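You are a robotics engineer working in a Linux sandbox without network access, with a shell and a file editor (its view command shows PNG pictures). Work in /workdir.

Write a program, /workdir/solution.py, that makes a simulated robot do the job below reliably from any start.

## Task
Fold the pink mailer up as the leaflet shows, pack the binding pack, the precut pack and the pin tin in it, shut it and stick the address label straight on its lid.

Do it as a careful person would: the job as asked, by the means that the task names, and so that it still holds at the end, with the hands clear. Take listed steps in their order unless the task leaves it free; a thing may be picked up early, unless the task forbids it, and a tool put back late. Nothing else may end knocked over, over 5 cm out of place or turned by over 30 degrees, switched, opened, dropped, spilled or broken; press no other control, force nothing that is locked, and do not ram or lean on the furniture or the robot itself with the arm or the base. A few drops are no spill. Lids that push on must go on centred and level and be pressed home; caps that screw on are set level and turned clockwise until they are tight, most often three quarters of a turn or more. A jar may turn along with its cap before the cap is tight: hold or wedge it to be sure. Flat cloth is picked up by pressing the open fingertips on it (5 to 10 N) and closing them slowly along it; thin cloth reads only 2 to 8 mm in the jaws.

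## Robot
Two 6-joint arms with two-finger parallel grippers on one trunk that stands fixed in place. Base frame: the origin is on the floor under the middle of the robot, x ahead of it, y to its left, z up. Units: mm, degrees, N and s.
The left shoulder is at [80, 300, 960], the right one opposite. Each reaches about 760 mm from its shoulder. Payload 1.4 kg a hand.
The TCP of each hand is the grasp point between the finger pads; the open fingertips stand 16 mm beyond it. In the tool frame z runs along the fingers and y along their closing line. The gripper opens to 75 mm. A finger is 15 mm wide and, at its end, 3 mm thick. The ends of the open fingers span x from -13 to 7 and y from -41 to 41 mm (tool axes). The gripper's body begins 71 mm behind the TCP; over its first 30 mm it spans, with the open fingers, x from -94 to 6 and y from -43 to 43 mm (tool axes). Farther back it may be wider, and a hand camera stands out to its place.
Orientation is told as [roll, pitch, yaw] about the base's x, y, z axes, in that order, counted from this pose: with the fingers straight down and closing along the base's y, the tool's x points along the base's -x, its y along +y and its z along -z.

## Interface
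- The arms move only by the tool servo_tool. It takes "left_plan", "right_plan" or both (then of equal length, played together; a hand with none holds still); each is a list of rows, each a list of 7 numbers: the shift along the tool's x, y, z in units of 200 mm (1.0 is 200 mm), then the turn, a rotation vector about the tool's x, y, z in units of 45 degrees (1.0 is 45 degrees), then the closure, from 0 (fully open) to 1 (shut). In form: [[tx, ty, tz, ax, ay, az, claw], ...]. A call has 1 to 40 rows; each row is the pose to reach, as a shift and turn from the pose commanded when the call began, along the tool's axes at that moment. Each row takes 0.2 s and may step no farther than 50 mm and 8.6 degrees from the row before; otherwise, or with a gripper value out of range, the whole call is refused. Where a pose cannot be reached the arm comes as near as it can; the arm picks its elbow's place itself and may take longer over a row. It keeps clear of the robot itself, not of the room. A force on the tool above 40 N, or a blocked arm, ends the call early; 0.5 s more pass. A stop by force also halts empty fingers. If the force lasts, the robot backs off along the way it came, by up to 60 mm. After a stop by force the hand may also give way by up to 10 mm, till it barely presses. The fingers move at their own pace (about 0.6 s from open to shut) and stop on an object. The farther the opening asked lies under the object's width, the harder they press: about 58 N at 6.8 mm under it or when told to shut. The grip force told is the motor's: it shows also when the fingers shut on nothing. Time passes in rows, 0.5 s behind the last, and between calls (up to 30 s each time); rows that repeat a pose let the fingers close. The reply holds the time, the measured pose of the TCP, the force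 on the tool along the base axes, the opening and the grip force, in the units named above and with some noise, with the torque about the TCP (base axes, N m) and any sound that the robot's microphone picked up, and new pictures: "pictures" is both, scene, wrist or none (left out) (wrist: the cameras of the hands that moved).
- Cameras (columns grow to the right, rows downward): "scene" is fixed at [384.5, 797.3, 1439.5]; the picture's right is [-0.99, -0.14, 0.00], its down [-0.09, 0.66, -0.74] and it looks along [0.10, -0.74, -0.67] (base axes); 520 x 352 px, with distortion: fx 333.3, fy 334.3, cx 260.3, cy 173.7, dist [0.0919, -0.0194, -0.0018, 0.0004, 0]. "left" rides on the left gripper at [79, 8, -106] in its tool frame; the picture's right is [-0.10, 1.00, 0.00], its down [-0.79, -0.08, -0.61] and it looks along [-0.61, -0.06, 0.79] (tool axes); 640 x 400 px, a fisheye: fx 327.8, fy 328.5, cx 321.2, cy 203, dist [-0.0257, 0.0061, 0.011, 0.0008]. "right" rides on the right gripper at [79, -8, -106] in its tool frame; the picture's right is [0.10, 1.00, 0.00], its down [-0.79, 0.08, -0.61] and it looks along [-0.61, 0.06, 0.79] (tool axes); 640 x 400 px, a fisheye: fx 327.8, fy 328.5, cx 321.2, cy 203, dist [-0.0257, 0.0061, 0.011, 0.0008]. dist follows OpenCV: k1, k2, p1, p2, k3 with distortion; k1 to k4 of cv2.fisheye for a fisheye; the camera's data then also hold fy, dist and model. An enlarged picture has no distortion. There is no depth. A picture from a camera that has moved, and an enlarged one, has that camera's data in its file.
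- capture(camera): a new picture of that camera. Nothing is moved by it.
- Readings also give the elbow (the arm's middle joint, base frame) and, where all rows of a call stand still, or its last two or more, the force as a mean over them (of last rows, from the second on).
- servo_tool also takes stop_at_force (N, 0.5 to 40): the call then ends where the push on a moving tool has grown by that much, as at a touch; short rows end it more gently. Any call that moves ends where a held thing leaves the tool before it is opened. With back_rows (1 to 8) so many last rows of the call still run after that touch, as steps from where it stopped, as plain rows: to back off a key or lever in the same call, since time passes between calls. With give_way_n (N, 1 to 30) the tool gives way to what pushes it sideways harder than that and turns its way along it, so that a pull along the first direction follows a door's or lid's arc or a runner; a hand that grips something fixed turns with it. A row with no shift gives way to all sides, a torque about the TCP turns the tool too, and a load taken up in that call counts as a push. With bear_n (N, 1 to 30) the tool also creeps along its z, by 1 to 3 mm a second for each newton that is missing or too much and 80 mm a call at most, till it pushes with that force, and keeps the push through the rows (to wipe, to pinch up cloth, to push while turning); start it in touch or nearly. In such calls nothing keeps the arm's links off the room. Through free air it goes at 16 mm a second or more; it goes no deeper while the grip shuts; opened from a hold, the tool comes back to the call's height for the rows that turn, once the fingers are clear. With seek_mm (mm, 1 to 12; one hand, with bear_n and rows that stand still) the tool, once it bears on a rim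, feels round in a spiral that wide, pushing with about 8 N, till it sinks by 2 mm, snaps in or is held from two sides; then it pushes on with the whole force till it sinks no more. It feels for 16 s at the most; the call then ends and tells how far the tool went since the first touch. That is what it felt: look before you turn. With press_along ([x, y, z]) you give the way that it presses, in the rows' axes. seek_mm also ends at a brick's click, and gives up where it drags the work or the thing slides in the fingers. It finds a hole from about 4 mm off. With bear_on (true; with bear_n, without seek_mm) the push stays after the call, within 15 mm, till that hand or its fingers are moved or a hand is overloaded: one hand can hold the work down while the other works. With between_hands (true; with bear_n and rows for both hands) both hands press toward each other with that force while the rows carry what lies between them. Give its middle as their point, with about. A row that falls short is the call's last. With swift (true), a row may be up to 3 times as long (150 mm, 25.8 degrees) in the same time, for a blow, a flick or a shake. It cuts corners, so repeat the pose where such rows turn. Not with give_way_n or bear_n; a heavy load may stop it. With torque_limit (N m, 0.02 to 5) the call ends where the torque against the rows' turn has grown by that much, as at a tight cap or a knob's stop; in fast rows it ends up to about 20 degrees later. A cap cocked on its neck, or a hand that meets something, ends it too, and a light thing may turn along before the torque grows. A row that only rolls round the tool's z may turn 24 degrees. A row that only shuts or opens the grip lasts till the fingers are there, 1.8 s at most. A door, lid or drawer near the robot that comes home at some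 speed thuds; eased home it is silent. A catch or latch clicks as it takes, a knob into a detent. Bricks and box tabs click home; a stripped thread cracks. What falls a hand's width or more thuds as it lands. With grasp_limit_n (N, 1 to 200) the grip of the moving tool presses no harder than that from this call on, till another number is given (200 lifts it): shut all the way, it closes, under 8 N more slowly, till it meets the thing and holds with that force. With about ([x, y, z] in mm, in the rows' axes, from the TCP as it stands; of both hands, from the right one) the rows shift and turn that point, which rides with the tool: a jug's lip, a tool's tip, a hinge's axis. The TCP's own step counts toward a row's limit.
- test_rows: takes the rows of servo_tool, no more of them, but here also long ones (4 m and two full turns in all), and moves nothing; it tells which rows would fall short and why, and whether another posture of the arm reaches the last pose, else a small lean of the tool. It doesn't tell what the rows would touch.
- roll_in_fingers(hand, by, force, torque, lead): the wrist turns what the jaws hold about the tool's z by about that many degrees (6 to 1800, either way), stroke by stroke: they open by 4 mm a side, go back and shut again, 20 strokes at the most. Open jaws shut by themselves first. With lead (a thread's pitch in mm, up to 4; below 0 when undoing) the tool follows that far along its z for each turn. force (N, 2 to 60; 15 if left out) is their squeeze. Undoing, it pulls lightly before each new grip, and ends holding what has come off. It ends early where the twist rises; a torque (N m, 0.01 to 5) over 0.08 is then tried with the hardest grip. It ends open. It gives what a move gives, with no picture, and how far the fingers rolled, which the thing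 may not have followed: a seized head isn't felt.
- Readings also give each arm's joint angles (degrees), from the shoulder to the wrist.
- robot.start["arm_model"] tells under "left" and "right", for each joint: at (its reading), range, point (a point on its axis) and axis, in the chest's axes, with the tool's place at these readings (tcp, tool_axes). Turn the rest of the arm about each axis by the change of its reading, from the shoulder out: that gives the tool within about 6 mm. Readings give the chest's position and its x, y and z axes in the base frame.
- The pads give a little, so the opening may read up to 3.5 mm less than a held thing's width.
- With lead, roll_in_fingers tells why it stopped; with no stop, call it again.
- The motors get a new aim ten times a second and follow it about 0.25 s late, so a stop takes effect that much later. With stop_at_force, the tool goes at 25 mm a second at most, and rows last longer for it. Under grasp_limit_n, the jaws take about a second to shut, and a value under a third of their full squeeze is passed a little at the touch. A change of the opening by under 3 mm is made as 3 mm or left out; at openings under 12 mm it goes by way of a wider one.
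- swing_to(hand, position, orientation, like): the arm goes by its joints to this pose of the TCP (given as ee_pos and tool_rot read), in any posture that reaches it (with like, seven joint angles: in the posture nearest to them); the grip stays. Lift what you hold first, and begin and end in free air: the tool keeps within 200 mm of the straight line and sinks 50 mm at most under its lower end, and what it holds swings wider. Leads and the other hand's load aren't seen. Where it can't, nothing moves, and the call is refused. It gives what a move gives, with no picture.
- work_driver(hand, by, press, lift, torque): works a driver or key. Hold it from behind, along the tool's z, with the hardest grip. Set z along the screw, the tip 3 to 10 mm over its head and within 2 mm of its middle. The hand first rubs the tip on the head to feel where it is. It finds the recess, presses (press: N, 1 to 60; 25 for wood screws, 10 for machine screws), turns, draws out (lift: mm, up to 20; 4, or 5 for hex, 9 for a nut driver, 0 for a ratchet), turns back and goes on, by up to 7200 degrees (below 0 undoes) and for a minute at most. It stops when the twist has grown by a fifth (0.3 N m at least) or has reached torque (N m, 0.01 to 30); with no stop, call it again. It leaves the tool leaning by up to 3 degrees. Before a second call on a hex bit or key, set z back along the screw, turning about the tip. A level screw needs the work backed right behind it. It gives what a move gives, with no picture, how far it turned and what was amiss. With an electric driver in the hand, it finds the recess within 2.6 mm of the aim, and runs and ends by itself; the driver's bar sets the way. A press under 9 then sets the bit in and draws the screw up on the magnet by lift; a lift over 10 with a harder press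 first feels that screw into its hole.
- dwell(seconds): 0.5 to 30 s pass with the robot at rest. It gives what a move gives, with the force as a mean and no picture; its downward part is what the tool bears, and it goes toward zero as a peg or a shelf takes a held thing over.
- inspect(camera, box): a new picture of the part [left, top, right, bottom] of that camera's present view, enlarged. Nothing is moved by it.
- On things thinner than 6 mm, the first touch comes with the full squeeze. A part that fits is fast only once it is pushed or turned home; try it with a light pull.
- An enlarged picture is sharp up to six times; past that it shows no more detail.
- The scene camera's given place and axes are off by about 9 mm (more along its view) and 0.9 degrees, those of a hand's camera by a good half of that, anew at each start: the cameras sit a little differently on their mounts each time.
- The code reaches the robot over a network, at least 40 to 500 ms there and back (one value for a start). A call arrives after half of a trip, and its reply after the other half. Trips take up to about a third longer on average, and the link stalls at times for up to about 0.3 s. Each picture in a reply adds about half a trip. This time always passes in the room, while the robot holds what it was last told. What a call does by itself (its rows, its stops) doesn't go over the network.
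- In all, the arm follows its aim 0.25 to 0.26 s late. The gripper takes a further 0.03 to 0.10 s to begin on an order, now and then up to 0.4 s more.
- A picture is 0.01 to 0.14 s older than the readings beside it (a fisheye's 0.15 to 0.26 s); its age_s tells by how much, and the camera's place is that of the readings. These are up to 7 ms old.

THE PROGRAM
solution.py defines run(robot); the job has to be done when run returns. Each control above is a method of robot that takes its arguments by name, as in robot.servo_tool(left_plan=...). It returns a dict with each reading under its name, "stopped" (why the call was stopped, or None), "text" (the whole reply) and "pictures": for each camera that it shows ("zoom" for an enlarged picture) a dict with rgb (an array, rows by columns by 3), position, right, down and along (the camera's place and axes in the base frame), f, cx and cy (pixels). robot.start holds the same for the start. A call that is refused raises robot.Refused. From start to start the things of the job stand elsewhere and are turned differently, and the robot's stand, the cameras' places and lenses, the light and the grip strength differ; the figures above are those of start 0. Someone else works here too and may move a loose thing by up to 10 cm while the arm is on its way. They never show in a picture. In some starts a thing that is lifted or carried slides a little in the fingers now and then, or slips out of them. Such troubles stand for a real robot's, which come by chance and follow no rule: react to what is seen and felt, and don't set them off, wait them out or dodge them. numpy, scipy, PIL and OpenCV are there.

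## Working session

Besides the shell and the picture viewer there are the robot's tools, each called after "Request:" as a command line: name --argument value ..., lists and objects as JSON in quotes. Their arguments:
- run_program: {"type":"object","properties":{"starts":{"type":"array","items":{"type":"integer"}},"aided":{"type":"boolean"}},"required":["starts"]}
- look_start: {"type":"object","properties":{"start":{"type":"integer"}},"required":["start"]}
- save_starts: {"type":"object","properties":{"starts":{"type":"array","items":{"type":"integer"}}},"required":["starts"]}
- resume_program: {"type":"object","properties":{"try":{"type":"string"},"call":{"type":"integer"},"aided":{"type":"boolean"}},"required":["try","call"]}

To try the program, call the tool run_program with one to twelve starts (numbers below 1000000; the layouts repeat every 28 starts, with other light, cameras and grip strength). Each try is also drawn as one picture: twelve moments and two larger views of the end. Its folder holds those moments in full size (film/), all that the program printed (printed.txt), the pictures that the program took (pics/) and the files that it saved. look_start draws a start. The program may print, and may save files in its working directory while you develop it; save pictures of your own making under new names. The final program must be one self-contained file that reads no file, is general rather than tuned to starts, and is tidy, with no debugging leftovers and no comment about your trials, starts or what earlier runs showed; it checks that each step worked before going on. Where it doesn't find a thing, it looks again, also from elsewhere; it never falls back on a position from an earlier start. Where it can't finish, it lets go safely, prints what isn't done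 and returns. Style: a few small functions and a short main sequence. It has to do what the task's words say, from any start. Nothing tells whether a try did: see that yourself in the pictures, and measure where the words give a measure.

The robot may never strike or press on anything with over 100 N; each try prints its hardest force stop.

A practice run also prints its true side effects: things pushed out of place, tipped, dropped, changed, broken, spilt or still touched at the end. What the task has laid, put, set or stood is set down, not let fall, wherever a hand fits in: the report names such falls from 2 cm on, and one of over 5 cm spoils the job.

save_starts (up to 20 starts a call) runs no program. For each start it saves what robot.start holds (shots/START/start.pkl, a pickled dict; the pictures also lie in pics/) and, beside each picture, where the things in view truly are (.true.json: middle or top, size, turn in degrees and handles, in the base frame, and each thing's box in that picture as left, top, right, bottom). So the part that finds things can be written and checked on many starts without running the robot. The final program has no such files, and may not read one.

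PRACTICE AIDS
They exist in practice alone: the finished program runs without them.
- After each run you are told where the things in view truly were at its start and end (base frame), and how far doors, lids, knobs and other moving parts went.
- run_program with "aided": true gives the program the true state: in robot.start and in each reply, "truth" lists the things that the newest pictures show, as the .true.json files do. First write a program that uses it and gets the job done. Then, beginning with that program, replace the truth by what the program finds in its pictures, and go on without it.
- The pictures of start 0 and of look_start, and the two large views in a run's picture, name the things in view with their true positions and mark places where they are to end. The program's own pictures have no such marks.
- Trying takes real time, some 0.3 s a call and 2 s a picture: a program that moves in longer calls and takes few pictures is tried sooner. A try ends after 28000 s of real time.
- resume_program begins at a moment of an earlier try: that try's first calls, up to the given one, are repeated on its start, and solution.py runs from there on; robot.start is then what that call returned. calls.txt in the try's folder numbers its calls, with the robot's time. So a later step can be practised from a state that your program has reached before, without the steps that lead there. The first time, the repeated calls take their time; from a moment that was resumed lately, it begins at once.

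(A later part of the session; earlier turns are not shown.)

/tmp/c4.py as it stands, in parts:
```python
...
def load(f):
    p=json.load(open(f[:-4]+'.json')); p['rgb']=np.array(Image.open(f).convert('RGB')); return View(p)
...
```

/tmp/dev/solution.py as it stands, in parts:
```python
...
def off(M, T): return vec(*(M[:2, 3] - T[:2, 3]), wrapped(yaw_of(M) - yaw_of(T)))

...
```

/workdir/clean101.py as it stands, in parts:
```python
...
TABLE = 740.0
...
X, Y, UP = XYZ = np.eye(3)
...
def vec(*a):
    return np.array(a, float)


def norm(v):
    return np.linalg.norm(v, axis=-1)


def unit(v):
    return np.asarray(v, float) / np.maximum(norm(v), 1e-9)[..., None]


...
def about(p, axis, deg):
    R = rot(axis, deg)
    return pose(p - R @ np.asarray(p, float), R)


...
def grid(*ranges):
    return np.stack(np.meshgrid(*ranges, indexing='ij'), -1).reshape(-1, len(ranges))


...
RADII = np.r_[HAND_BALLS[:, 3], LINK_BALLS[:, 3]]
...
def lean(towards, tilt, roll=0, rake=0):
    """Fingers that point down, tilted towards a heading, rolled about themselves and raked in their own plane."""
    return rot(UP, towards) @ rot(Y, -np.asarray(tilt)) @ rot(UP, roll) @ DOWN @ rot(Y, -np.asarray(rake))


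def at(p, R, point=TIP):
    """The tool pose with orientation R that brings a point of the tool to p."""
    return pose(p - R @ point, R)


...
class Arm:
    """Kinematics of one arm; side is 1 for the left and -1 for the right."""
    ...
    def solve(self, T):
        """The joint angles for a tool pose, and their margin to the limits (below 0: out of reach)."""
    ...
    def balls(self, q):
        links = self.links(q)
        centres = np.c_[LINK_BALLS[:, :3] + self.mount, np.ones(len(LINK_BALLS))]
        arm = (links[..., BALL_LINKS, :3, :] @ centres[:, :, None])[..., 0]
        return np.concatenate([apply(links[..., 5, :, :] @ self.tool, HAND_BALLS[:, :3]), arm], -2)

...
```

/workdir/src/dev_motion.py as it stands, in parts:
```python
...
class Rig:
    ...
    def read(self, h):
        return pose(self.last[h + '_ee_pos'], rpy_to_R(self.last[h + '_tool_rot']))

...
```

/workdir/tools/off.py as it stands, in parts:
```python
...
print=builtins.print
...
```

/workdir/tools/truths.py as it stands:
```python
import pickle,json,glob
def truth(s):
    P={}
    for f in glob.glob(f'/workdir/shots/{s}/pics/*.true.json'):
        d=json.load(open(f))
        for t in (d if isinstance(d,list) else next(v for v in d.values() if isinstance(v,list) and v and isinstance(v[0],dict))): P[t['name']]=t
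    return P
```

```bash
cd /workdir && python3 - <<'E'
import glob,os
d='runs/101_start182'
fs=sorted(glob.glob(d+'/pics/*.png'),key=lambda f:int(os.path.basename(f).split('_')[0]))[3:]
rows=[l.split() for l in open(d+'/calls.txt')]
print(len(fs),sum(r[3] in('capture','inspect') for r in rows))
k=0;t=0;out=[]
for r in rows:
    dt=float(r[1])-t;t=float(r[1])
    if r[3] in('capture','inspect'): s=f'<{r[0]}:{os.path.basename(fs[k])[:-4]}>';k+=1
    else: s={'swing_to':'S','dwell':'D'}.get(r[3],f'{dt:.1f}')
    if 160<int(r[0])<480: out.append(s)
print(' '.join(out))
E
cd /tmp; cat > c6.py <<'E'
import sys; sys.path.insert(0,'/tmp/dev'); import solution
exec(open('/workdir/tools/off.py').read())
rows=pickle.load(open('/tmp/eyes.pkl','rb'))
work=grid(range(280,680,40),range(-200,300,40),[TABLE])
def hidden(eye,B):
    C=np.vstack([B]+[B[-8:-1]*t+B[-7:]*(1-t) for t in (.33,.66)]); R=np.r_[RADII,RADII[-7:],RADII[-7:]]
    rays=unit(work-eye); d=norm(np.cross(rays[:,None],C-eye))-R
    return (d.min(1)<8).mean()
def hidden2(eye,B): return ((norm(np.cross(unit(work-eye)[:,None],B-eye))-RADII).min(1)<12).mean()
for side in (1,-1):
    arm=Arm(side); L=[]
    for s,p in rows.items():
        Bs=[arm.balls(arm.solve(about(vec(60,300*side,0),UP,side*a)@at((70,540*side,955),lean(88*side,0)))[0]) for a in (0,-30,15,30,45)]
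        L.append(([round(float(hidden2(np.array(p),B)),2) for B in Bs],round(float(hidden(np.array(p),Bs[0])),2),s,np.round(p).tolist()))
    for l in sorted(L,reverse=True)[:12]: print(side,l)
E
python3 c6.py
```

```text
166 166
1.8 1.6 S 6.8 S <166:198_zoom> 5.9 S 1.4 <170:203_right> 9.4 1.5 S 1.3 <175:208_right> 1.4 1.1 1.4 1.2 1.1 1.2 1.2 3.7 1.8 8.0 S 1.5 1.2 1.4 1.7 1.4 <192:227_right> 6.5 S 5.8 S 1.4 <198:233_left> 1.3 1.4 1.4 3.8 1.7 7.0 S 1.5 1.2 1.6 1.9 1.4 <211:248_left> 4.8 S 1.4 <215:252_left> 1.4 1.1 1.4 1.2 1.2 1.1 3.4 1.8 5.0 S 1.6 1.2 1.1 1.6 2.0 1.3 <232:270_left> <233:271_zoom> <234:272_zoom> 3.3 S 8.8 1.2 S 1.8 2.0 2.3 2.8 2.8 2.7 2.8 2.8 2.8 2.7 1.8 1.7 1.4 1.2 1.2 1.3 2.2 S S <259:299_zoom> 4.7 S 2.0 S 1.8 2.0 2.5 2.8 2.8 2.5 1.4 2.2 S S <274:315_zoom> 3.4 S 2.8 S 1.7 2.0 2.2 2.8 2.7 2.8 2.8 2.7 2.8 2.8 2.7 2.2 1.4 1.2 1.1 1.4 1.8 1.2 S 1.7 1.6 S 8.4 S 8.2 S <305:348_zoom> <306:349_scene> 7.2 S 1.4 <310:353_left> 7.3 S 9.0 S 1.4 <316:359_right> 9.0 S <319:363_zoom> <320:364_zoom> 6.6 S 8.8 1.2 S 1.7 2.0 2.4 2.8 2.7 2.8 2.8 2.7 2.8 2.6 1.4 2.3 S S <340:385_zoom> <341:386_scene> 1.5 <343:388_left> 1.5 <345:390_right> 5.6 S 1.6 S 1.7 2.0 2.2 2.7 2.4 1.6 2.2 S S <359:404_zoom> 1.4 S 1.1 S 1.8 2.0 1.7 1.6 1.4 1.2 1.1 1.3 1.9 S S <375:421_zoom> 5.7 S 8.8 0.9 S 8.8 S <383:429_zoom> 1.5 <385:431_left> 1.5 <387:434_right> 1.6 1.2 1.2 1.1 1.2 1.2 1.1 <395:442_zoom> 1.5 <397:444_right> 1.9 1.3 1.2 1.2 3.8 5.5 S 4.2 <406:453_zoom> 1.6 <408:455_left> 1.5 <410:457_right> 1.4 0.9 1.0 1.0 0.9 1.0 1.2 1.0 0.9 1.0 1.1 1.0 0.9 1.0 0.9 1.0 1.0 1.0 0.9 1.0 1.0 D 2.8 3.4 <435:484_zoom> 1.5 <437:486_left> 1.5 <439:488_right> 7.0 S 6.4 S <444:493_zoom> 1.5 <446:495_right> 1.5 1.2 1.4 1.1 3.0 1.0 3.7 1.8 1.5 8.9 4.9 S <459:509_zoom> 1.5 <461:511_right> 1.5 1.2 1.4 3.1 1.1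 3.8 <468:518_zoom> 5.4 S 1.7 1.6 1.8 1.2 1.1 2.6 2.9 1.8 1.0
1 ([1.0, 0.45, 0.32, 0.01, 0.0], 1.0, 189, [-39.0, 671.0, 1361.0])
1 ([0.65, 0.72, 0.44, 0.23, 0.15], 0.65, 369, [-420.0, 1061.0, 1853.0])
1 ([0.55, 0.63, 0.18, 0.02, 0.02], 0.51, 133, [-303.0, 1313.0, 1714.0])
1 ([0.31, 0.73, 0.05, 0.0, 0.0], 0.29, 344, [-195.0, 1251.0, 1741.0])
1 ([0.22, 0.85, 0.0, 0.0, 0.0], 0.15, 330, [40.0, 654.0, 1377.0])
1 ([0.18, 0.86, 0.0, 0.0, 0.0], 0.13, 161, [69.0, 738.0, 1356.0])
1 ([0.15, 0.91, 0.0, 0.0, 0.0], 0.08, 329, [38.0, 708.0, 1414.0])
1 ([0.12, 0.59, 0.0, 0.0, 0.0], 0.11, 316, [-153.0, 1156.0, 1897.0])
1 ([0.11, 0.42, 0.03, 0.02, 0.01], 0.1, 3, [-214.0, 1023.0, 2026.0])
1 ([0.06, 0.94, 0.0, 0.0, 0.0], 0.03, 166, [66.0, 693.0, 1386.0])
1 ([0.04, 0.86, 0.0, 0.0, 0.0], 0.03, 182, [6.0, 942.0, 1560.0])
1 ([0.04, 0.78, 0.0, 0.0, 0.0], 0.02, 140, [16.0, 1040.0, 1555.0])
-1 ([0.78, 0.58, 0.0, 0.0, 0.0], 0.71, 393, [5.0, -754.0, 1360.0])
-1 ([0.75, 0.62, 0.68, 0.58, 0.43], 0.74, 324, [-336.0, -760.0, 1636.0])
-1 ([0.42, 0.82, 0.06, 0.02, 0.0], 0.43, 147, [-91.0, -875.0, 1550.0])
-1 ([0.42, 0.73, 0.17, 0.06, 0.05], 0.41, 307, [-285.0, -1205.0, 1847.0])
-1 ([0.18, 0.73, 0.0, 0.0, 0.0], 0.14, 386, [-130.0, -1312.0, 1770.0])
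-1 ([0.17, 0.87, 0.0, 0.0, 0.0], 0.12, 10, [-21.0, -1034.0, 1537.0])
-1 ([0.1, 0.89, 0.0, 0.0, 0.0], 0.09, 309, [32.0, -711.0, 1428.0])
-1 ([0.03, 0.68, 0.0, 0.0, 0.0], 0.03, 328, [-13.0, -962.0, 1631.0])
-1 ([0.02, 0.7, 0.0, 0.0, 0.0], 0.0, 337, [5.0, -1012.0, 1626.0])
-1 ([0.01, 0.49, 0.0, 0.0, 0.0], 0.01, 141, [-40.0, -928.0, 1706.0])
-1 ([0.0, 0.95, 0.0, 0.0, 0.0], 0.0, 311, [62.0, -657.0, 1384.0])
-1 ([0.0, 0.66, 0.0, 0.0, 0.0], 0.0, 387, [6.0, -986.0, 1634.0])
```

```bash
cd /workdir && cmp solution.py clean101.py && echo same && wc -l solution.py && cat final/d_rig.py
```

```text
same
2415 solution.py

# ---------------------------------------------------------------- moving the hands

class Halted(Failed):
    """An arm would not go all of its way."""


class Hand(Arm):
    """One arm with its gripper. Poses are true ones; its flaws tell how they differ from the motors' readings."""

    def __init__(self, rig, name, side):
        super().__init__(side)
        self.rig, self.name = rig, name
        self.motors, self.flaws = Arm(side), np.zeros(18)
        self.aim, self.gap = self.reading(), self.opening()
        self.camera = inv(self.aim) @ camera_pose(rig.reply['pictures'][name])
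        self.home = at((70, 540 * side, 955), lean(88 * side, 0))
        self.hold, self.grip, self.load = None, EYE, None
        self.halts = []

    @property
    def other(self):
        return self.rig.hand(-self.side)

    def reading(self):
        turn = Rotation.from_euler('xyz', self.rig.reply[self.name + '_tool_rot'], degrees=True)
        return pose(self.rig.reply[self.name + '_ee_pos'], turn.as_matrix() @ DOWN)

    def opening(self):
        return self.rig.reply[self.name + '_finger_gap']

    def joints(self, motor_pose=None):
        q = self.motors.solve(self.reading() if motor_pose is None else motor_pose)[0]
        return q + slack(q, self.flaws)

    def motor_joints(self, q):
        return q - slack(q - slack(q, self.flaws), self.flaws)

    def margin(self, q):
        return self.motors.margin(self.motor_joints(q))

    def shapes(self, q):
        """The arm's balls as they truly lie, and as the robot, which keeps clear of itself, believes them to."""
        return np.stack([self.balls(q), self.motors.balls(self.motor_joints(q))], -3)

    def room(self, q, gap, things, load=0):
        """How far the arm and its load stay from the table and from a tree of points, and how far from the stand."""
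        fingers = [(0, y, z) for y in (gap / 2 + 2, -gap / 2 - 2) for z in (10, -20)] + [(-45, 0, -35), (0, 0, 10)]
        shapes, radii = self.shapes(q), np.r_[RADII[1:], 7, 12, 7, 12, 20, load or -99]
        centres = np.concatenate([shapes[..., 0, 1:, :], apply(self.forward(q), fingers)], -2)
        away = np.minimum(things.query(centres, distance_upper_bound=150)[0], 150)
        return (centres[..., 2] - TABLE - radii).min(-1), (away - radii).min(-1), stand_gap(shapes)

    def pose(self):
        return self.forward(self.joints())

    def target(self):
        return self.forward(self.joints(self.aim))

    def motor_pose(self, T):
        q, margin = self.solve(T)
        if margin < -4:
            raise Failed(f'the {self.name} hand cannot reach its work')
        return self.motors.forward(self.motor_joints(q))

    def move(self, *stops, **options):
        return self.rig.move({self: stops}, **options)

    def set_gap(self, gap, hold=2, **options):
        return self.move((self.target(), gap), hold=hold, **options)

    def pinch(self, force):
        """Shuts the fingers where they are; returns the thickness of what they hold."""
        self.set_gap(0, hold=6, grasp_limit_n=force)
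        return self.opening()

    def settle(self):
        """Tells the robot the aimed pose outright, so that small steps do not add up to an error."""
        turn = Rotation.from_matrix(self.aim[:3, :3] @ DOWN).as_euler('xyz', degrees=True)
        with contextlib.suppress(Failed):
            self.rig.call('swing_to', hand=self.name, position=self.aim[:3, 3].tolist(), orientation=turn.tolist())

    def steer(self, stops, frame=EYE, push=None, limit=4, within=99, point=TIP, **options):
        """Follows stops (pose, gap, directions); the push along the directions grows until the tool keeps up."""
        push = np.zeros(len(stops[0][2])) if push is None else push
        for T, gap, ways in stops:
            for _ in range(4):
                F = frame() if callable(frame) else frame
                D = np.asarray(ways) @ F[:3, :3].T
                self.move((self.loaded(F @ T, push @ D, point), gap), **options)
                lag = D @ (apply(F @ T, point) - apply(self.pose(), point))
                push = push + 0.7 * np.linalg.solve(D @ self.compliance(F @ T, point) @ D.T, lag)
                push *= min(1, limit / (norm(push) + 1e-9))
                if norm(lag) < within:
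                    break
        return push

    def reach(self, T, within=2, **options):
        self.steer([(T, self.gap, XYZ)], limit=3, within=within, hold=1, **options)

    def travel(self, T, gap=None, load=0):
        """Goes through free air to T, round whatever is in the way; load is the radius of what the hand carries."""
        gap = self.gap if gap is None else gap
        postures = find_route(self, self.joints(self.aim), self.solve(T)[0], max(gap, self.gap), load)
        try:
            self.move(*[(P, gap) for P in self.forward(postures[1:-1])], (T, gap), step=45, careful=load > 0)
        except Halted:
            self.turn_back(postures)
            raise
        self.settle()

    def turn_back(self, postures):
        """Returns along a route on which the arm has halted, and notes the posture so that later routes avoid it."""
        self.halts.append(self.joints())
        reached = norm(postures - self.joints()).argmin()
        self.move(*self.forward(postures[max(reached - 1, 0)::-1]))

    def rests(self):
        return norm(change(self.target(), self.home)) < 30

    def rest(self):
        if not self.rests():
            self.travel(self.home)


def slack(q, flaws):
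    return flaws[:6] + flaws[12:] * np.radians(q - Q_MIDDLE)


class Rig:
    """The robot, and what it knows of its workplace."""

    def __init__(self, robot):
        self.robot, self.reply, self.heard = robot, robot.start, ''
        self.hands = self.left, self.right = Hand(self, 'left', 1), Hand(self, 'right', -1)
        self.scene = View(robot.start['pictures']['scene'])
        self.scene_flaws, self.trunk_flaws = np.zeros(6), np.zeros(3)
        self.tints, self.sightings = {}, []
        self.box = self.bench = None
        self.packs, self.places = new_packs(), {}

    def hand(self, side):
        return self.left if side > 0 else self.right

    def loose_packs(self):
        return [pack for pack in self.packs if pack.T is not None]

    def things(self, *but):
        """A tree of points on all that stands in the hands' way."""
        known = [self.box, self.bench, *self.loose_packs()]
        points = np.vstack([(0, 0, 0)] + [thing.points() for thing in known if thing and thing not in but])
        return cKDTree(points[abs(points[:, 2] - TABLE) > 5])

    def call(self, tool, **arguments):
        try:
            reply = getattr(self.robot, tool)(**arguments)
        except self.robot.Refused as refusal:
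            raise Failed(f'{tool} was refused: {refusal}') from None
        if 'left_ee_pos' in reply:
            self.reply = reply
        self.heard += reply.get('heard') or ''
        return reply

    def rest(self):
        for hand in self.hands:
            hand.rest()

    def wait(self, seconds):
        self.call('dwell', seconds=seconds)

    def move(self, paths, step=25, hold=0, careful=False, **options):
        """Moves hands together along their stops, each a pose or (pose, gap); careful: a lost hold is a failure."""
        ends = {}
        for hand, stops in paths.items():
            stops = [s if isinstance(s, tuple) else (s, hand.gap) for s in stops]
            ends[hand] = [(hand.motor_pose(T), gap) for T, gap in stops]
        rows = in_rows(ends, step, hold)
        for _ in range(40):
            count = self.play({hand: r[:40] for hand, r in rows.items()}, options)
            lost = self.reply['stopped']
            if lost:
                kept = {hand: [(hand.aim, hand.gap)] * len(next(iter(rows.values()))) for hand in self.hands}
                for hand in self.hands:
                    hand.aim = hand.reading()
                if careful or 'held thing' not in lost:
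                    raise Failed(lost)
                rows = in_rows({hand: r[count - 1:] for hand, r in (kept | rows).items()}, 45, 0)
            else:
                rows = {hand: r[count:] for hand, r in rows.items()}
            if not all(rows.values()):
                return

    def play(self, rows, options):
        """Plays up to 40 rows; returns how many were begun."""
        plans = {}
        for hand, stops in rows.items():
            steps = change(hand.aim, np.array([T for T, _ in stops])) / (200, 200, 200, 45, 45, 45)
            plans[hand.name + '_plan'] = np.c_[steps, [np.clip(1 - gap / 75, 0, 1) for _, gap in stops]].tolist()
        reply = self.call('servo_tool', **plans, **options)
        for hand, stops in rows.items():
            hand.aim, hand.gap = stops[-1]
        for hand in rows:
            if any(key.startswith(hand.name + ' hand out of reach') for key in reply):
                hand.aim = hand.reading()
                raise Halted(f'the {hand.name} hand fell short of its way')
        words = (reply['stopped'] or '').split()
        return int(words[words.index('row') + 1].rstrip(':')) if 'row' in words else len(stops)


def in_rows(ends, step, hold):
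    """Cuts the hands' stops into rows that are short enough for the robot."""
    starts = {hand: [(hand.aim, hand.gap)] + stops[:-1] for hand, stops in ends.items()}
    legs = {hand: change(*(np.array([T for T, _ in stops]) for stops in (starts[hand], ends[hand]))) for hand in ends}
    turn = 8.4 if step > 40 else 7
    counts = np.max([np.maximum(norm(d[:, :3]) / step, norm(d[:, 3:]) / turn) for d in legs.values()], 0).astype(int) + 1
    rows = {hand: [(T @ nudge(d * i / n), gap + (last - gap) * i / n)
                   for (T, gap), (_, last), d, n in zip(starts[hand], ends[hand], legs[hand], counts) for i in range(1, n + 1)]
            for hand in ends}
    return {hand: r + r[-1:] * hold for hand, r in rows.items()}


def find_route(hand, first, last, gap, load):
    """Postures that lead from one to another, clear of the table, what is on it, and the robot itself."""
    things, other = hand.rig.things(), hand.other.shapes(hand.other.joints())

    def judge(vias):
        ends = [first, *np.clip(vias, Q_LOW + 8, Q_HIGH - 8).reshape(-1, 6), last]
        q = np.vstack([first] + [np.linspace(a, b, int(abs(b - a).max() / 3.5) + 2)[1:] for a, b in zip(ends, ends[1:])])
        shapes, tool, halts = hand.shapes(q), hand.forward(q), [3 * (norm(q - halt) - 12) for halt in hand.halts]
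        room = np.min([*hand.room(q, gap, things, load), arm_gap(shapes, other), shoulder_gap(shapes), *halts], 0)
        wanted = np.minimum(*(room[k] + 0.2 * norm(tool[:, :3, 3] - tool[k, :3, 3]) for k in (0, -1)))
        return (room - np.minimum(wanted, 25)).min(), q

    drawn, chance = vec(0, -22, 8, 10, 0, 0), np.random.default_rng(0)
    plain = [np.empty((0, 6)), [first + drawn, last + drawn], [first + drawn], [last + drawn]]
    wider = ([q + k * drawn + chance.normal(0, 5 * k, 6) * (1, 0.6, 1.5, 2, 2, 2) for q in (first, last)]
             for k in np.linspace(0.5, 3, 150))
    best = (-np.inf, None)
    for vias in itertools.chain(plain, wider):
        best = max(best, judge(np.array(vias)), key=lambda route: route[0])
        if best[0] > -4:
            break
    return best[1]
```

```bash
cd /workdir && cat final/k_packs.py && cat final/z_main.py
```

```text
# ---------------------------------------------------------------- moving the packs

def grasps(headings, rakes):
    """Tool poses in a pack's frame."""
    return at(4 * UP, lean(*grid(headings, rakes).T))


def grasp_ease(hand, pack, T, grasp):
    things = hand.rig.things(pack)
    return np.min([ease(hand, backed(T @ grasp, way), pack.gap(grasp), things) for way in (0, 90)], 0)


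def packing_ease(rig, pack, T):
    """How well the pack can be taken from these poses in the way it goes into the box."""
    return np.max([grasp_ease(rig.hand(pack.side), pack, T, G) for G in grasps(pack.across, [pack.rake])], 0)


def take_up(hand, pack, grasp, off):
    """Takes the pack up; off gives the poses on the way there and back."""
    width, T = pack.width(grasp), pack.T @ grasp
    hand.reach(off(T, 70), 3)
    hand.reach(off(T, 25), 3)
    hand.reach(T)
    put_back, pack.T = functools.partial(put_down, hand, pack, grasp, pack.T, off), None
    if not width - 6 < hand.pinch(15) < width + 3:
        raise Failed(f'the {pack.name} is not between the fingers')
    hand.load = put_back
    hand.move(off(T, 25), off(T, 80), step=20, careful=True)


def pick(hand, pack, grasp):
    """Takes the pack up from the table, after a last look at it."""
    expected = pack.T
    above = backed(expected @ grasp, 90), pack.gap(grasp)
    hand.travel(*above)
    if not pack.find([hand_view(hand)], expected[:2, 3], (150, 150)):
        find_pack(hand.rig, pack)
        hand.travel(*above)
    if norm(change(expected, pack.T)) > 25:
        raise Failed(f'the {pack.name} has been moved')
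    take_up(hand, pack, grasp, backed)


def put(hand, pack, grasp, T, off):
    """Sets the pack down at T; off gives the poses on the way there and back."""
    width = pack.width(grasp)
    hand.reach(off(T @ grasp, 25), 3, careful=True)
    if hand.opening() < width - 6:
        raise Failed(f'the {pack.name} has slipped out')
    hand.reach(lifted(T @ grasp, 1))
    hand.set_gap(width + 6)
    hand.load = None
    hand.move(off(T @ grasp, 100), step=20)


def put_down(hand, pack, grasp, T, off=backed):
    """Carries the pack to T, sets it down and sees how it lies."""
    hand.travel(off(T @ grasp, 80), load=45)
    put(hand, pack, grasp, T, off)
    pack.T = T
    if not pack.find([hand_view(hand)], T[:2, 3], (80, 80)):
        find_pack(hand.rig, pack)


def free_room(rig, pack, places, busy):
    """How far a pack at these places stays from the busy points, other things and the table's edges."""
    front, left = rig.bench.inside(places)
    others = [other.points() for other in rig.loose_packs() if other is not pack]
    away = cKDTree(np.vstack([busy, *others])[:, :2]).query(places[..., :2])[0]
    return np.min([away, rig.bench.room(places), front + 15, abs(left) + 20], 0) - norm(pack.size[:2]) / 2


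def park(rig, pack, busy):
    """Moves a pack to where it is out of the way and easy to take."""
    if pack.T is None:
        find_pack(rig, pack)
    if min(free_room(rig, pack, pack.T[:3, 3], busy) / 25, packing_ease(rig, pack, pack.T)) > 0.6:
        return
    places = grid(range(220, 720, 20), range(-560, 640, 20), [TABLE])
    room = np.minimum(free_room(rig, pack, places, busy) / 25, 1.5)
    roomy = room >= min(1, np.sort(room)[-60])
    T = lying(*places[roomy, :2].T[..., None], np.arange(0, 360, 30))
    worth = np.minimum(room[roomy, None], packing_ease(rig, pack, T))
    worth = np.minimum(worth, 1.5) - norm(T[..., :3, 3] - pack.T[:3, 3]) / 1000
    order = np.argsort(-worth, None)[:300]
    T, worth, options = T.reshape(-1, 4, 4)[order], worth.ravel()[order], []
    for hand, grasp in itertools.product(rig.hands, grasps(range(0, 360, 90), (0, 15, 30, 45))):
        if pack.width(grasp) < 62:
            scores = np.minimum(grasp_ease(hand, pack, T, grasp), min(grasp_ease(hand, pack, pack.T, grasp), 1.5))
            scores = np.minimum(scores, worth) + 0.1 * (scores + worth) - pack.width(grasp) / 500
            options.append((scores.max(), hand, grasp, T[scores.argmax()]))
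    _, hand, grasp, goal = max(options, key=lambda option: option[0])
    hand.other.rest()
    pick(hand, pack, grasp)
    put_down(hand, pack, grasp, goal)


def move_aside(rig, pack):
    """Moves a pack out of the way of the blank and the hands."""
    spaces = [STAGES[name].space(rig, M) for name, M in rig.places.items()]
    swept = apply(drag_path(rig, rig.places['front'], ()), SURFACE[::3]).reshape(-1, 3)
    park(rig, pack, np.vstack([*spaces, swept]))


# ---------------------------------------------------------------- dragging the flat blank

DRAG_SPOTS = np.array([(s * u, v, 0) for s in (1, -1) for u, v in (
    (190, 0), (124, 30), (124, -30), (115, 86), (115, -86), (110, 185), (50, -90), (50, 205), (50, 150), (50, 90),
    (50, 262), (60, 30), (60, -30), (15, 0))])


def drag_path(rig, goal, packs):
    """Poses that lead the mailer to the goal, in a bow round whatever stands on the table."""
    tree = cKDTree(np.vstack([rig.bench.feet] + [pack.points() for pack in packs])[:, :2])
    outline = placed(folded(rig.box.angles), RIM_PANEL[::5], RIM[::5])
    first, last, t = rig.box.M @ pose(HEART), goal @ pose(HEART), np.linspace(0, 1, 25)[:, None]
    turn, best = wrapped(yaw_of(last) - yaw_of(first)), (np.inf, None)
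    for *bow, turn in grid(*[range(-120, 121, 40)] * 2, (turn, turn - 360 * np.sign(turn))):
        hearts = first[:3, 3] * (1 - t) + last[:3, 3] * t + vec(*bow, 0) * np.minimum(1.5 * sin(180 * t), 1)
        path = lying(*hearts[:, :2].T, yaw_of(first) + turn * t[:, 0]) @ pose(-HEART)
        rim = apply(path, outline)
        room = tree.query(rim[..., :2], distance_upper_bound=25)[0].min(1)
        room = np.min([room, rig.bench.inside(hearts)[0] - 70, 590 - hearts[:, 0]], 0)
        way = np.r_[0, norm(np.diff(rim, axis=0)).max(1).cumsum()]
        wanted = np.minimum(np.minimum(room[0] + 0.15 * way, room[-1] + 0.15 * (way[-1] - way)), 25)
        best = min(best, (way[-1] + 40 * np.maximum(wanted - room, 0).mean(), path), key=lambda tried: tried[0])
    return best[1]


def drag_tracks(rig, path):
    """How well the hands can follow two spots of the blank along a path, their common tilt, and the spots' tracks."""
    tracks, things, options = np.swapaxes(apply(path, DRAG_SPOTS), 0, 1), rig.things(rig.box), []
    apart, span = (tracks[:, None, :, 1] - tracks[:, :, 1]).min(2), norm(DRAG_SPOTS[:, None] - DRAG_SPOTS)
    for tilt in (-3, 10, 22):
        poses = [at(tracks, lean(-25 * hand.side, tilt)) for hand in rig.hands]
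        scores = [np.minimum(ease(hand, T, 0, things) - 0.3, (rig.bench.inside(tracks)[0] - 15) / 20).min(1)
                  for hand, T in zip(rig.hands, poses)]
        worth = np.minimum(np.minimum(np.minimum.outer(*scores), (apart - 110) / 30), 1)
        pairs = np.unravel_index(np.argsort(-worth - span / 500, None)[:60], worth.shape)
        gaps = arm_gap(*(hand.shapes(hand.solve(T[k])[0]) for hand, T, k in zip(rig.hands, poses, pairs))).min(1)
        worth = np.minimum(worth[pairs], gaps / 25)
        best = (worth + span[pairs] / 500).argmax()
        options.append((worth[best] - tilt / 60, tilt, {hand: tracks[k[best]] for hand, k in zip(rig.hands, pairs)}))
    return max(options, key=lambda option: option[0])


def drag(rig, tilt, tracks):
    """Drags the blank with the shut fingers of both hands, pressed on it, along their tracks."""
    aims, count = {hand: track[0] for hand, track in tracks.items()}, len(tracks[rig.left])
    bear = {'bear_n': 1.5, 'press_along': (lean(0, tilt).T @ -UP).tolist()}

    def above(hand, height):
        return at(aims[hand] + height * UP, lean(-25 * hand.side, tilt))

    def go(heights, **options):
        rig.move({hand: [above(hand, height) for height in heights] for hand in rig.hands}, **options)

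    def tip(hand):
        return apply(hand.pose(), TIP) * (1, 1, 0) + TABLE * UP

    for hand in sorted(rig.hands, key=lambda hand: hand.side * (tip(hand) - aims[hand])[1]):
        hand.travel(above(hand, 50), 0)
    go((15, 0), step=15)
    go((0,), hold=5, **bear)
    tracks = {hand: track + tip(hand) - track[0] for hand, track in tracks.items()}
    for k in range(1, count + 7):
        lags = {hand: track[min(k, count - 1)] - tip(hand) for hand, track in tracks.items()}
        if k >= count and max(map(norm, lags.values())) < 4:
            break
        aims = {hand: aims[hand] + lag * min(0.8, 35 / (norm(lag) + 1e-9)) for hand, lag in lags.items()}
        go((0,), step=4, hold=1, **bear)
    aims = {hand: tip(hand) for hand in rig.hands}
    go((5, 60), step=15)
    for hand in rig.hands:
        hand.settle()


def drag_to_edge(rig):
    """Drags the blank, stroke by stroke, to where its front wall can be raised."""
    stage, goal = STAGES['front'], rig.places['front']
    enough = min(stage.ease(rig, goal), 1) - 0.6
    for count in range(10):
        look(rig)
        if stage.ease(rig, rig.box.M) > enough - count / 30 and overhanging(rig.bench, rig.box.M) > 0.1:
            return
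        path = drag_path(rig, goal, rig.loose_packs())
        way = np.r_[0, norm(np.diff(apply(path, DRAG_SPOTS[[1, 16]]), axis=0)).max(1).cumsum()]
        strokes = []
        for length in np.minimum(way[-1], (200, 130, 70)):
            part = path[abs(way - np.linspace(0, length, int(length / 30) + 2)[:, None]).argmin(1)]
            worth, *stroke = drag_tracks(rig, np.array([*part[:-1], between(part[0], part[-1], 1.1, HEART)]))
            strokes.append((worth + length / 300, stroke, part[-1]))
        _, stroke, end = max(strokes, key=lambda option: option[0])
        drag(rig, *stroke)
        rig.box.M = end
    raise Failed('the blank could not be dragged to the edge of the table')


# ---------------------------------------------------------------- the job

def let_go(rig):
    """Sets down what the hands carry, opens them, draws them back from whatever they touch and takes them to their rests."""
    for hand in rig.hands:
        with contextlib.suppress(Failed):
            if hand.load and hand.opening() > 0.2:
                hand.load()
        T, hand.hold, hand.load = hand.pose(), None, None
        with contextlib.suppress(Failed):
            hand.move(T, (T, min(hand.opening() + 15, 75)), hold=2)
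            hand.move(*[P for P in (backed(T, 30), lifted(backed(T, 60), 20)) if ease(hand, P, 0, NOTHING) > 0.3] or [T])
        hand.settle()
    for hand in rig.hands:
        with contextlib.suppress(Failed):
            hand.rest()


def look_anew(rig):
    """Finds out how the mailer lies after a mishap."""
    try:
        look(rig)
    except Failed:
        rig.box.M = find_mailer(rig, rig.box.angles, 0.55)
        look(rig)


def attempt(rig, step, *arguments, tries=6):
    """Does a step, and does it anew if it fails."""
    for count in range(tries):
        try:
            if count and rig.bench:
                look_anew(rig)
            return step(rig, *arguments)
        except (Failed, ValueError) as trouble:
            print(trouble)
            let_go(rig)
    raise Failed(f'{step.__name__} failed {tries} times')


def job(rig):
    return [('find the mailer', calibrate),
            ('find the packs', plan),
            *[(f'move the {pack.name} aside', move_aside, pack) for pack in rig.packs],
            ('raise the front wall', fold_front),
            ('raise the back wall', fold_back),
            ('build the left wall', build_side, 1),
            ('build the right wall', build_side, -1),
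            *[(f'pack the {pack.name}', stow, pack) for pack in rig.packs],
            ('fold the tuck', fold_tuck),
            ('fold the right wing', fold_right_wing),
            ('make room for the left wing', hold_lid, -8, 'shutting'),
            ('fold the left wing', fold_left_wing),
            ('shut the lid', shut),
            ('stick the label on', stick_label),
            ('press the label down', smooth_label),
            ('check lid and label', check_label)]


def run(robot):
    rig = Rig(robot)
    steps = job(rig)
    with contextlib.suppress(Failed):
        while steps:
            attempt(rig, *steps[0][1:])
            del steps[0]
    let_go(rig)
    print('Not done: ' + ', '.join(step[0] for step in steps) if steps else 'The mailer is packed, shut and labelled.')
```

```bash
cd /workdir && cat final/g_calibrate.py && cat final/b_arm.py && grep -n "home" final/*.py
```

```text
# ---------------------------------------------------------------- calibrating on the flat blank

FLAW_SPREAD = np.repeat([3, 3, 0.7, 1], [6, 3, 3, 6])
SPREADS = np.r_[FLAW_SPREAD, FLAW_SPREAD, 12, 12, 25, 1, 1, 1, 5, 1, 1]
SIGHTING_NOISE = np.diag(np.repeat([0.6, 0.15], 3) ** 2)
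FLAT = Mailer(EYE).angles


def mailer_in(view, angles, guesses):
    """The best fit of the mailer to a view, from rough guesses of its pose."""
    fits = [Estimate([view], M, angles, np.repeat([25, 5], 3), {}, 20) for M in guesses]
    return max(fits, key=lambda fit: fit.seen * fit.agreement ** 2)


def sight_blank(rig, view, hand, agreement):
    """Notes how the blank lies before a camera; returns whether it showed well enough for that."""
    seen = mailer_in(view, FLAT, [search_mailer([view], FLAT, rig.box.M, 45, 8), rig.box.M])
    if seen.seen <= 60 or seen.agreement <= agreement:
        return False
    weights = np.linalg.cholesky(inv(seen.covariance + SIGHTING_NOISE)).T
    q = hand.motor_joints(hand.joints()) if hand else np.zeros(6)
    rig.sightings.append((hand.side if hand else 0, q, inv(view.T) @ seen.M, weights))
    fit_flaws(rig)
    return True


def fit_flaws(rig):
    """Finds the flaws of arms, cameras and trunk, and the blank's place, that explain the sightings."""
    sides, q, seen, weights = map(np.array, zip(*rig.sightings))

    def adopt(x):
        rig.left.flaws, rig.right.flaws, rig.scene_flaws, rig.trunk_flaws, place = np.split(x, (18, 36, 42, 45))
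        rig.left.trunk = rig.right.trunk = pose(960 * UP) @ nudge(np.r_[0, 0, rig.trunk_flaws, 0]) @ pose(-960 * UP)
        rig.box.M = lying(*place)

    def misfit(x):
        adopt(x)
        cameras = np.tile(rig.scene.T @ nudge(rig.scene_flaws), (len(q), 1, 1))
        for hand in rig.hands:
            own = q[sides == hand.side]
            cameras[sides == hand.side] = hand.forward(own + slack(own, hand.flaws)) @ hand.camera @ nudge(hand.flaws[6:12])
        return np.r_[(weights @ change(seen, inv(cameras) @ rig.box.M)[..., None]).ravel(), x[:45] / SPREADS]

    start = np.r_[rig.left.flaws, rig.right.flaws, rig.scene_flaws, rig.trunk_flaws, rig.box.M[:2, 3], yaw_of(rig.box.M)]
    adopt(least_squares(misfit, start, loss='soft_l1', f_scale=2, max_nfev=8).x)


def viewpoints(hand, count, seed):
    """Tool poses, as unlike as may be, from which the hand's camera sees the mailer well."""
    def some(low, high):
        return chance.uniform(low, high, 3000)

    chance = np.random.default_rng(seed)
    R = lean(hand.side * some(-130, 40), some(0, 55), some(-110, 110))
    targets = apply(hand.rig.box.M, np.c_[some(-60, 60), some(0, 110), some(0, 0)])
    T = at(targets - (R @ hand.camera[:3, 2]) * some(240, 380)[:, None], R, hand.camera[:3, 3])
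    q, margin = hand.solve(T)
    shapes = hand.shapes(q)
    balls = shapes[:, 0]
    good = (margin > 10) & ((balls[..., 2] - RADII).min(1) > TABLE + 105) & (balls[..., 0].max(1) < 590)
    good &= (stand_gap(shapes) > 40) & ((R @ hand.camera[:3, 2])[:, 2] < -0.6) & (abs(balls[:, :12, 1]).max(1) < 400)
    good &= (hand.room(q, 75, cKDTree(hand.rig.box.points()))[1] > 50) & (shoulder_gap(shapes) > 25)
    good[good] = arm_gap(shapes[good], hand.other.shapes(hand.other.joints())) > 60
    T, q = T[good], q[good] * (1.5, 2, 1.5, 1, 1, 0.7)
    chosen = [norm(q - q.mean(0)).argmin()] if good.any() else []
    while len(chosen) < min(count, len(q)):
        chosen.append(norm(q[:, None] - q[chosen]).min(1).argmax())
    tour = chosen[:1]
    while len(tour) < len(chosen):
        tour.append(min(set(chosen) - set(tour), key=lambda k: norm(q[k] - q[tour[-1]])))
    return T[tour]


def glances(hand, count, seed=0):
    """Views of the mailer from a free hand, one after another; then the hand goes to its rest."""
    for T in viewpoints(hand, count, seed):
        hand.travel(T, 75)
        yield hand_view(hand)
    hand.rest()


def overviews(rig):
    """Views of the whole table, one after another: from the scene camera, then from the hands held high."""
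    rig.rest()
    yield scene_view(rig)
    for hand in rig.hands:
        for x, y, towards in ((330, 300, 0), (330, 330, -80), (350, 90, 40)):
            hand.other.rest()
            hand.travel(at((x, y * hand.side, 955), lean(towards * hand.side, 0)), 75)
            yield hand_view(hand)
        hand.rest()


def find_mailer(rig, angles, agreement):
    """Looks for the mailer all over the table; returns its pose."""
    for view in overviews(rig):
        guesses = [search_mailer([view], angles, lying(440, 40, yaw), 280, 20) for yaw in range(0, 360, 45)]
        seen = mailer_in(view, angles, guesses)
        if seen.seen > 160 * agreement and seen.agreement > agreement:
            heart = apply(seen.M, HEART)
            heart += (heart - view.T[:3, 3]) * (heart[2] - TABLE) / (view.T[2, 3] - heart[2])
            return lying(*heart[:2], yaw_of(seen.M)) @ pose(-HEART)
    raise Failed('the mailer was not found')


def sight_from(hand):
    """Sights the blank from ever new postures until enough of them have shown it; returns how many did.

    Glare may hide much of the outline from a camera, so each further round is content with less of it.
    """
    good = 0
    for seed, agreement in enumerate((0.7, 0.4, 0.3)):
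        if good < 9:
            good += sum(sight_blank(hand.rig, view, hand, agreement) for view in glances(hand, 12, seed))
    return good


def calibrate(rig):
    """Looks at the flat blank from many postures, to learn where the hands and cameras truly are."""
    rig.box, rig.sightings = Mailer(find_mailer(rig, FLAT, 0.75)), []
    rig.rest()
    sight_blank(rig, scene_view(rig, rig.box.points()), None, 0.7)
    fewest = min(sight_from(hand) for hand in rig.hands)
    again = Estimate([scene_view(rig, rig.box.points())], rig.box.M, FLAT, (1, 1, 0.5, 0.1, 0.1, 0.3), {}, 5)
    if again.agreement < 0.6 or fewest < 6:
        raise Failed('the hands could not be calibrated on the blank')

# ---------------------------------------------------------------- the arms' geometry

TIP = vec(1, 0, 18)
WRIST = vec(-44, 0, -166.3)
Q_LOW = vec(-148, -88, 2, -88, 2, -118)
Q_HIGH = vec(173, 118, 175, 88, 178, 118)
Q_MIDDLE = vec(35, 35, 90, 45, 90, 0)
STIFFNESS = vec(80, 80, 80, 15, 10, 10)
# Balls (centre, radius) that cover the hand, in the tool frame, and the arm's links, with all joints at zero.
HAND_BALLS = np.array([
    (0, 0, 8, 9), (-20, 0, -30, 18), (-10, 30, -70, 15), (-10, -30, -70, 15), (-85, 32, -68, 14), (-85, -32, -68, 14),
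    (-48, 25, -70, 18), (-48, -25, -70, 18), (-44, 0, -110, 29), (82, 0, -120, 22), (35, 0, -112, 12), (*WRIST, 33)])
LINK_BALLS = np.array([
    (-15, 0, 1543, 28), (-50, 0, 1543, 32), (-50, 0, 1518, 32), (20, 14, 1473, 36), (20, -14, 1473, 36),
    (32, 0, 1420, 30), (46, 0, 1362, 30), (63, 0, 1294, 32), (80, 0, 1224, 42), (80, 0, 1140, 36), (80, 0, 1060, 36)])
BALL_LINKS = [3, 3, 3, 3, 3, 2, 2, 2, 2, 1, 1]
RADII = np.r_[HAND_BALLS[:, 3], LINK_BALLS[:, 3]]


def axes(z, y):
    """The orientation with this z axis and its y axis nearest to y."""
    x = unit(np.cross(y, z))
    return np.column_stack([x, np.cross(unit(z), x), unit(z)])


def lean(towards, tilt, roll=0, rake=0):
    """Fingers that point down, tilted towards a heading, rolled about themselves and raked in their own plane."""
    return rot(UP, towards) @ rot(Y, -np.asarray(tilt)) @ rot(UP, roll) @ DOWN @ rot(Y, -np.asarray(rake))


def at(p, R, point=TIP):
    """The tool pose with orientation R that brings a point of the tool to p."""
    return pose(p - R @ point, R)


def finger(y):
    """The end of the finger whose pad lies at y in the tool frame."""
    return TIP + y * Y


class Arm:
    """Kinematics of one arm; side is 1 for the left and -1 for the right."""

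    def __init__(self, side):
        self.side, self.trunk = side, EYE
        self.mount = vec(0, 300 * side, 0)
        self.points = self.mount + [(60, 0, 919), (80, 0, 960), (80, 0, 1224), (20, 0, 1469), (20, 0, 1543), (20, 0, 1543)]
        self.axes = np.array([-side * UP, Y, Y, Y, -side * X, Y])
        self.tool = pose((64, 133.7 * side, 1543), rot(X, 90 * side))

    def links(self, q):
        turns = [about(p, a, q[..., k]) for k, (p, a) in enumerate(zip(self.points, self.axes))]
        return self.trunk @ np.stack(list(itertools.accumulate(turns, np.matmul)), -3)

    def forward(self, q):
        return self.links(q)[..., 5, :, :] @ self.tool

    def solve(self, T):
        """The joint angles for a tool pose, and their margin to the limits (below 0: out of reach)."""
        T = inv(self.trunk) @ T
        w = apply(T, WRIST) - self.mount - (60, 0, 960)
        turn = heading(w)
        R = rot(UP, -turn) @ T[..., :3, :3]
        pitch = heading(R[..., [2, 0], 2])
        out = np.hypot(w[..., 0], w[..., 1]) - 20 - 74 * sin(pitch)
        up = w[..., 2] - 74 * cos(pitch)
        span, upper, fore, crook = np.hypot(out, up), 264.0, 252.24, 13.76
        bend = np.degrees(np.arccos(np.clip((span ** 2 - upper ** 2 - fore ** 2) / (2 * upper * fore), -1, 1)))
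        shoulder = np.degrees(np.arctan2(out, up) - np.arctan2(fore * sin(bend), upper + fore * cos(bend)))
        swivel = np.degrees(np.arccos(np.clip(-self.side * R[..., 1, 2], -1, 1)))
        roll = self.side * heading((rot(Y, -pitch) @ R)[..., 0, :2])
        q = np.stack([-self.side * turn, shoulder, bend + crook, wrapped(pitch - shoulder - bend - crook), swivel, roll], -1)
        return q, np.minimum(self.margin(q), (upper + fore - 6 - span) / 2)

    def margin(self, q):
        return np.minimum(q - Q_LOW, Q_HIGH - q).min(-1)

    def balls(self, q):
        links = self.links(q)
        centres = np.c_[LINK_BALLS[:, :3] + self.mount, np.ones(len(LINK_BALLS))]
        arm = (links[..., BALL_LINKS, :3, :] @ centres[:, :, None])[..., 0]
        return np.concatenate([apply(links[..., 5, :, :] @ self.tool, HAND_BALLS[:, :3]), arm], -2)

    def jacobian(self, q, point):
        """How a point of the tool moves with each joint, in mm per radian."""
        links = self.links(q)
        axis = (links[:, :3, :3] @ self.axes[:, :, None])[..., 0]
        origin = (links[:, :3, :3] @ self.points[:, :, None])[..., 0] + links[:, :3, 3]
        return np.cross(axis, apply(links[5] @ self.tool, point) - origin)

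    def loaded(self, T, force, point=TIP):
        """The pose to aim at so that the soft arm, with its tool at T, pushes with this force."""
        q = self.solve(T)[0]
        return self.forward(q + np.degrees(self.jacobian(q, point) @ force / 1000 / STIFFNESS))

    def compliance(self, T, point):
        J = self.jacobian(self.solve(T)[0], point)
        return J.T @ (J / STIFFNESS[:, None]) / 1000


def stand_gap(shapes):
    """How far the arm stays from the robot's stand: a slab, with a post under each end."""
    x, y, z = np.moveaxis(shapes, -1, 0)
    return (np.hypot(np.maximum(x - 160, 0), np.maximum(z - 875, np.maximum(815 - z, 0) * (abs(y) < 320))) - RADII).min((-1, -2))


def shoulder_gap(shapes):
    """How far the hand stays from the shoulders, which stand on the slab."""
    x, y, z = np.moveaxis(shapes[..., :len(HAND_BALLS), :], -1, 0)
    return (norm(np.stack([x - 60, abs(y) - 300, np.maximum(z - 960, 0)], -1)) - 55 - HAND_BALLS[:, 3]).min((-1, -2))


def arm_gap(a, b):
    return (norm(a[..., :, None, :] - b[..., None, :, :]) - RADII[:, None] - RADII).min((-1, -2, -3))

final/d_rig.py:17:        self.home = at((70, 540 * side, 955), lean(88 * side, 0))
final/d_rig.py:119:        return norm(change(self.target(), self.home)) < 30
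final/d_rig.py:123:            self.travel(self.home)
final/dev.py:137:    for h in rig.hands: h.home = at((70, 540 * h.side, 955), lean(88 * h.side, 0))
final/f_see.py:196:        hand.travel(hand.home, gap, load)
final/l_walls.py:333:        raise Failed(f'the {name}wall did not click home')
final/m_lid.py:163:        raise Failed('the lid does not go home')
```

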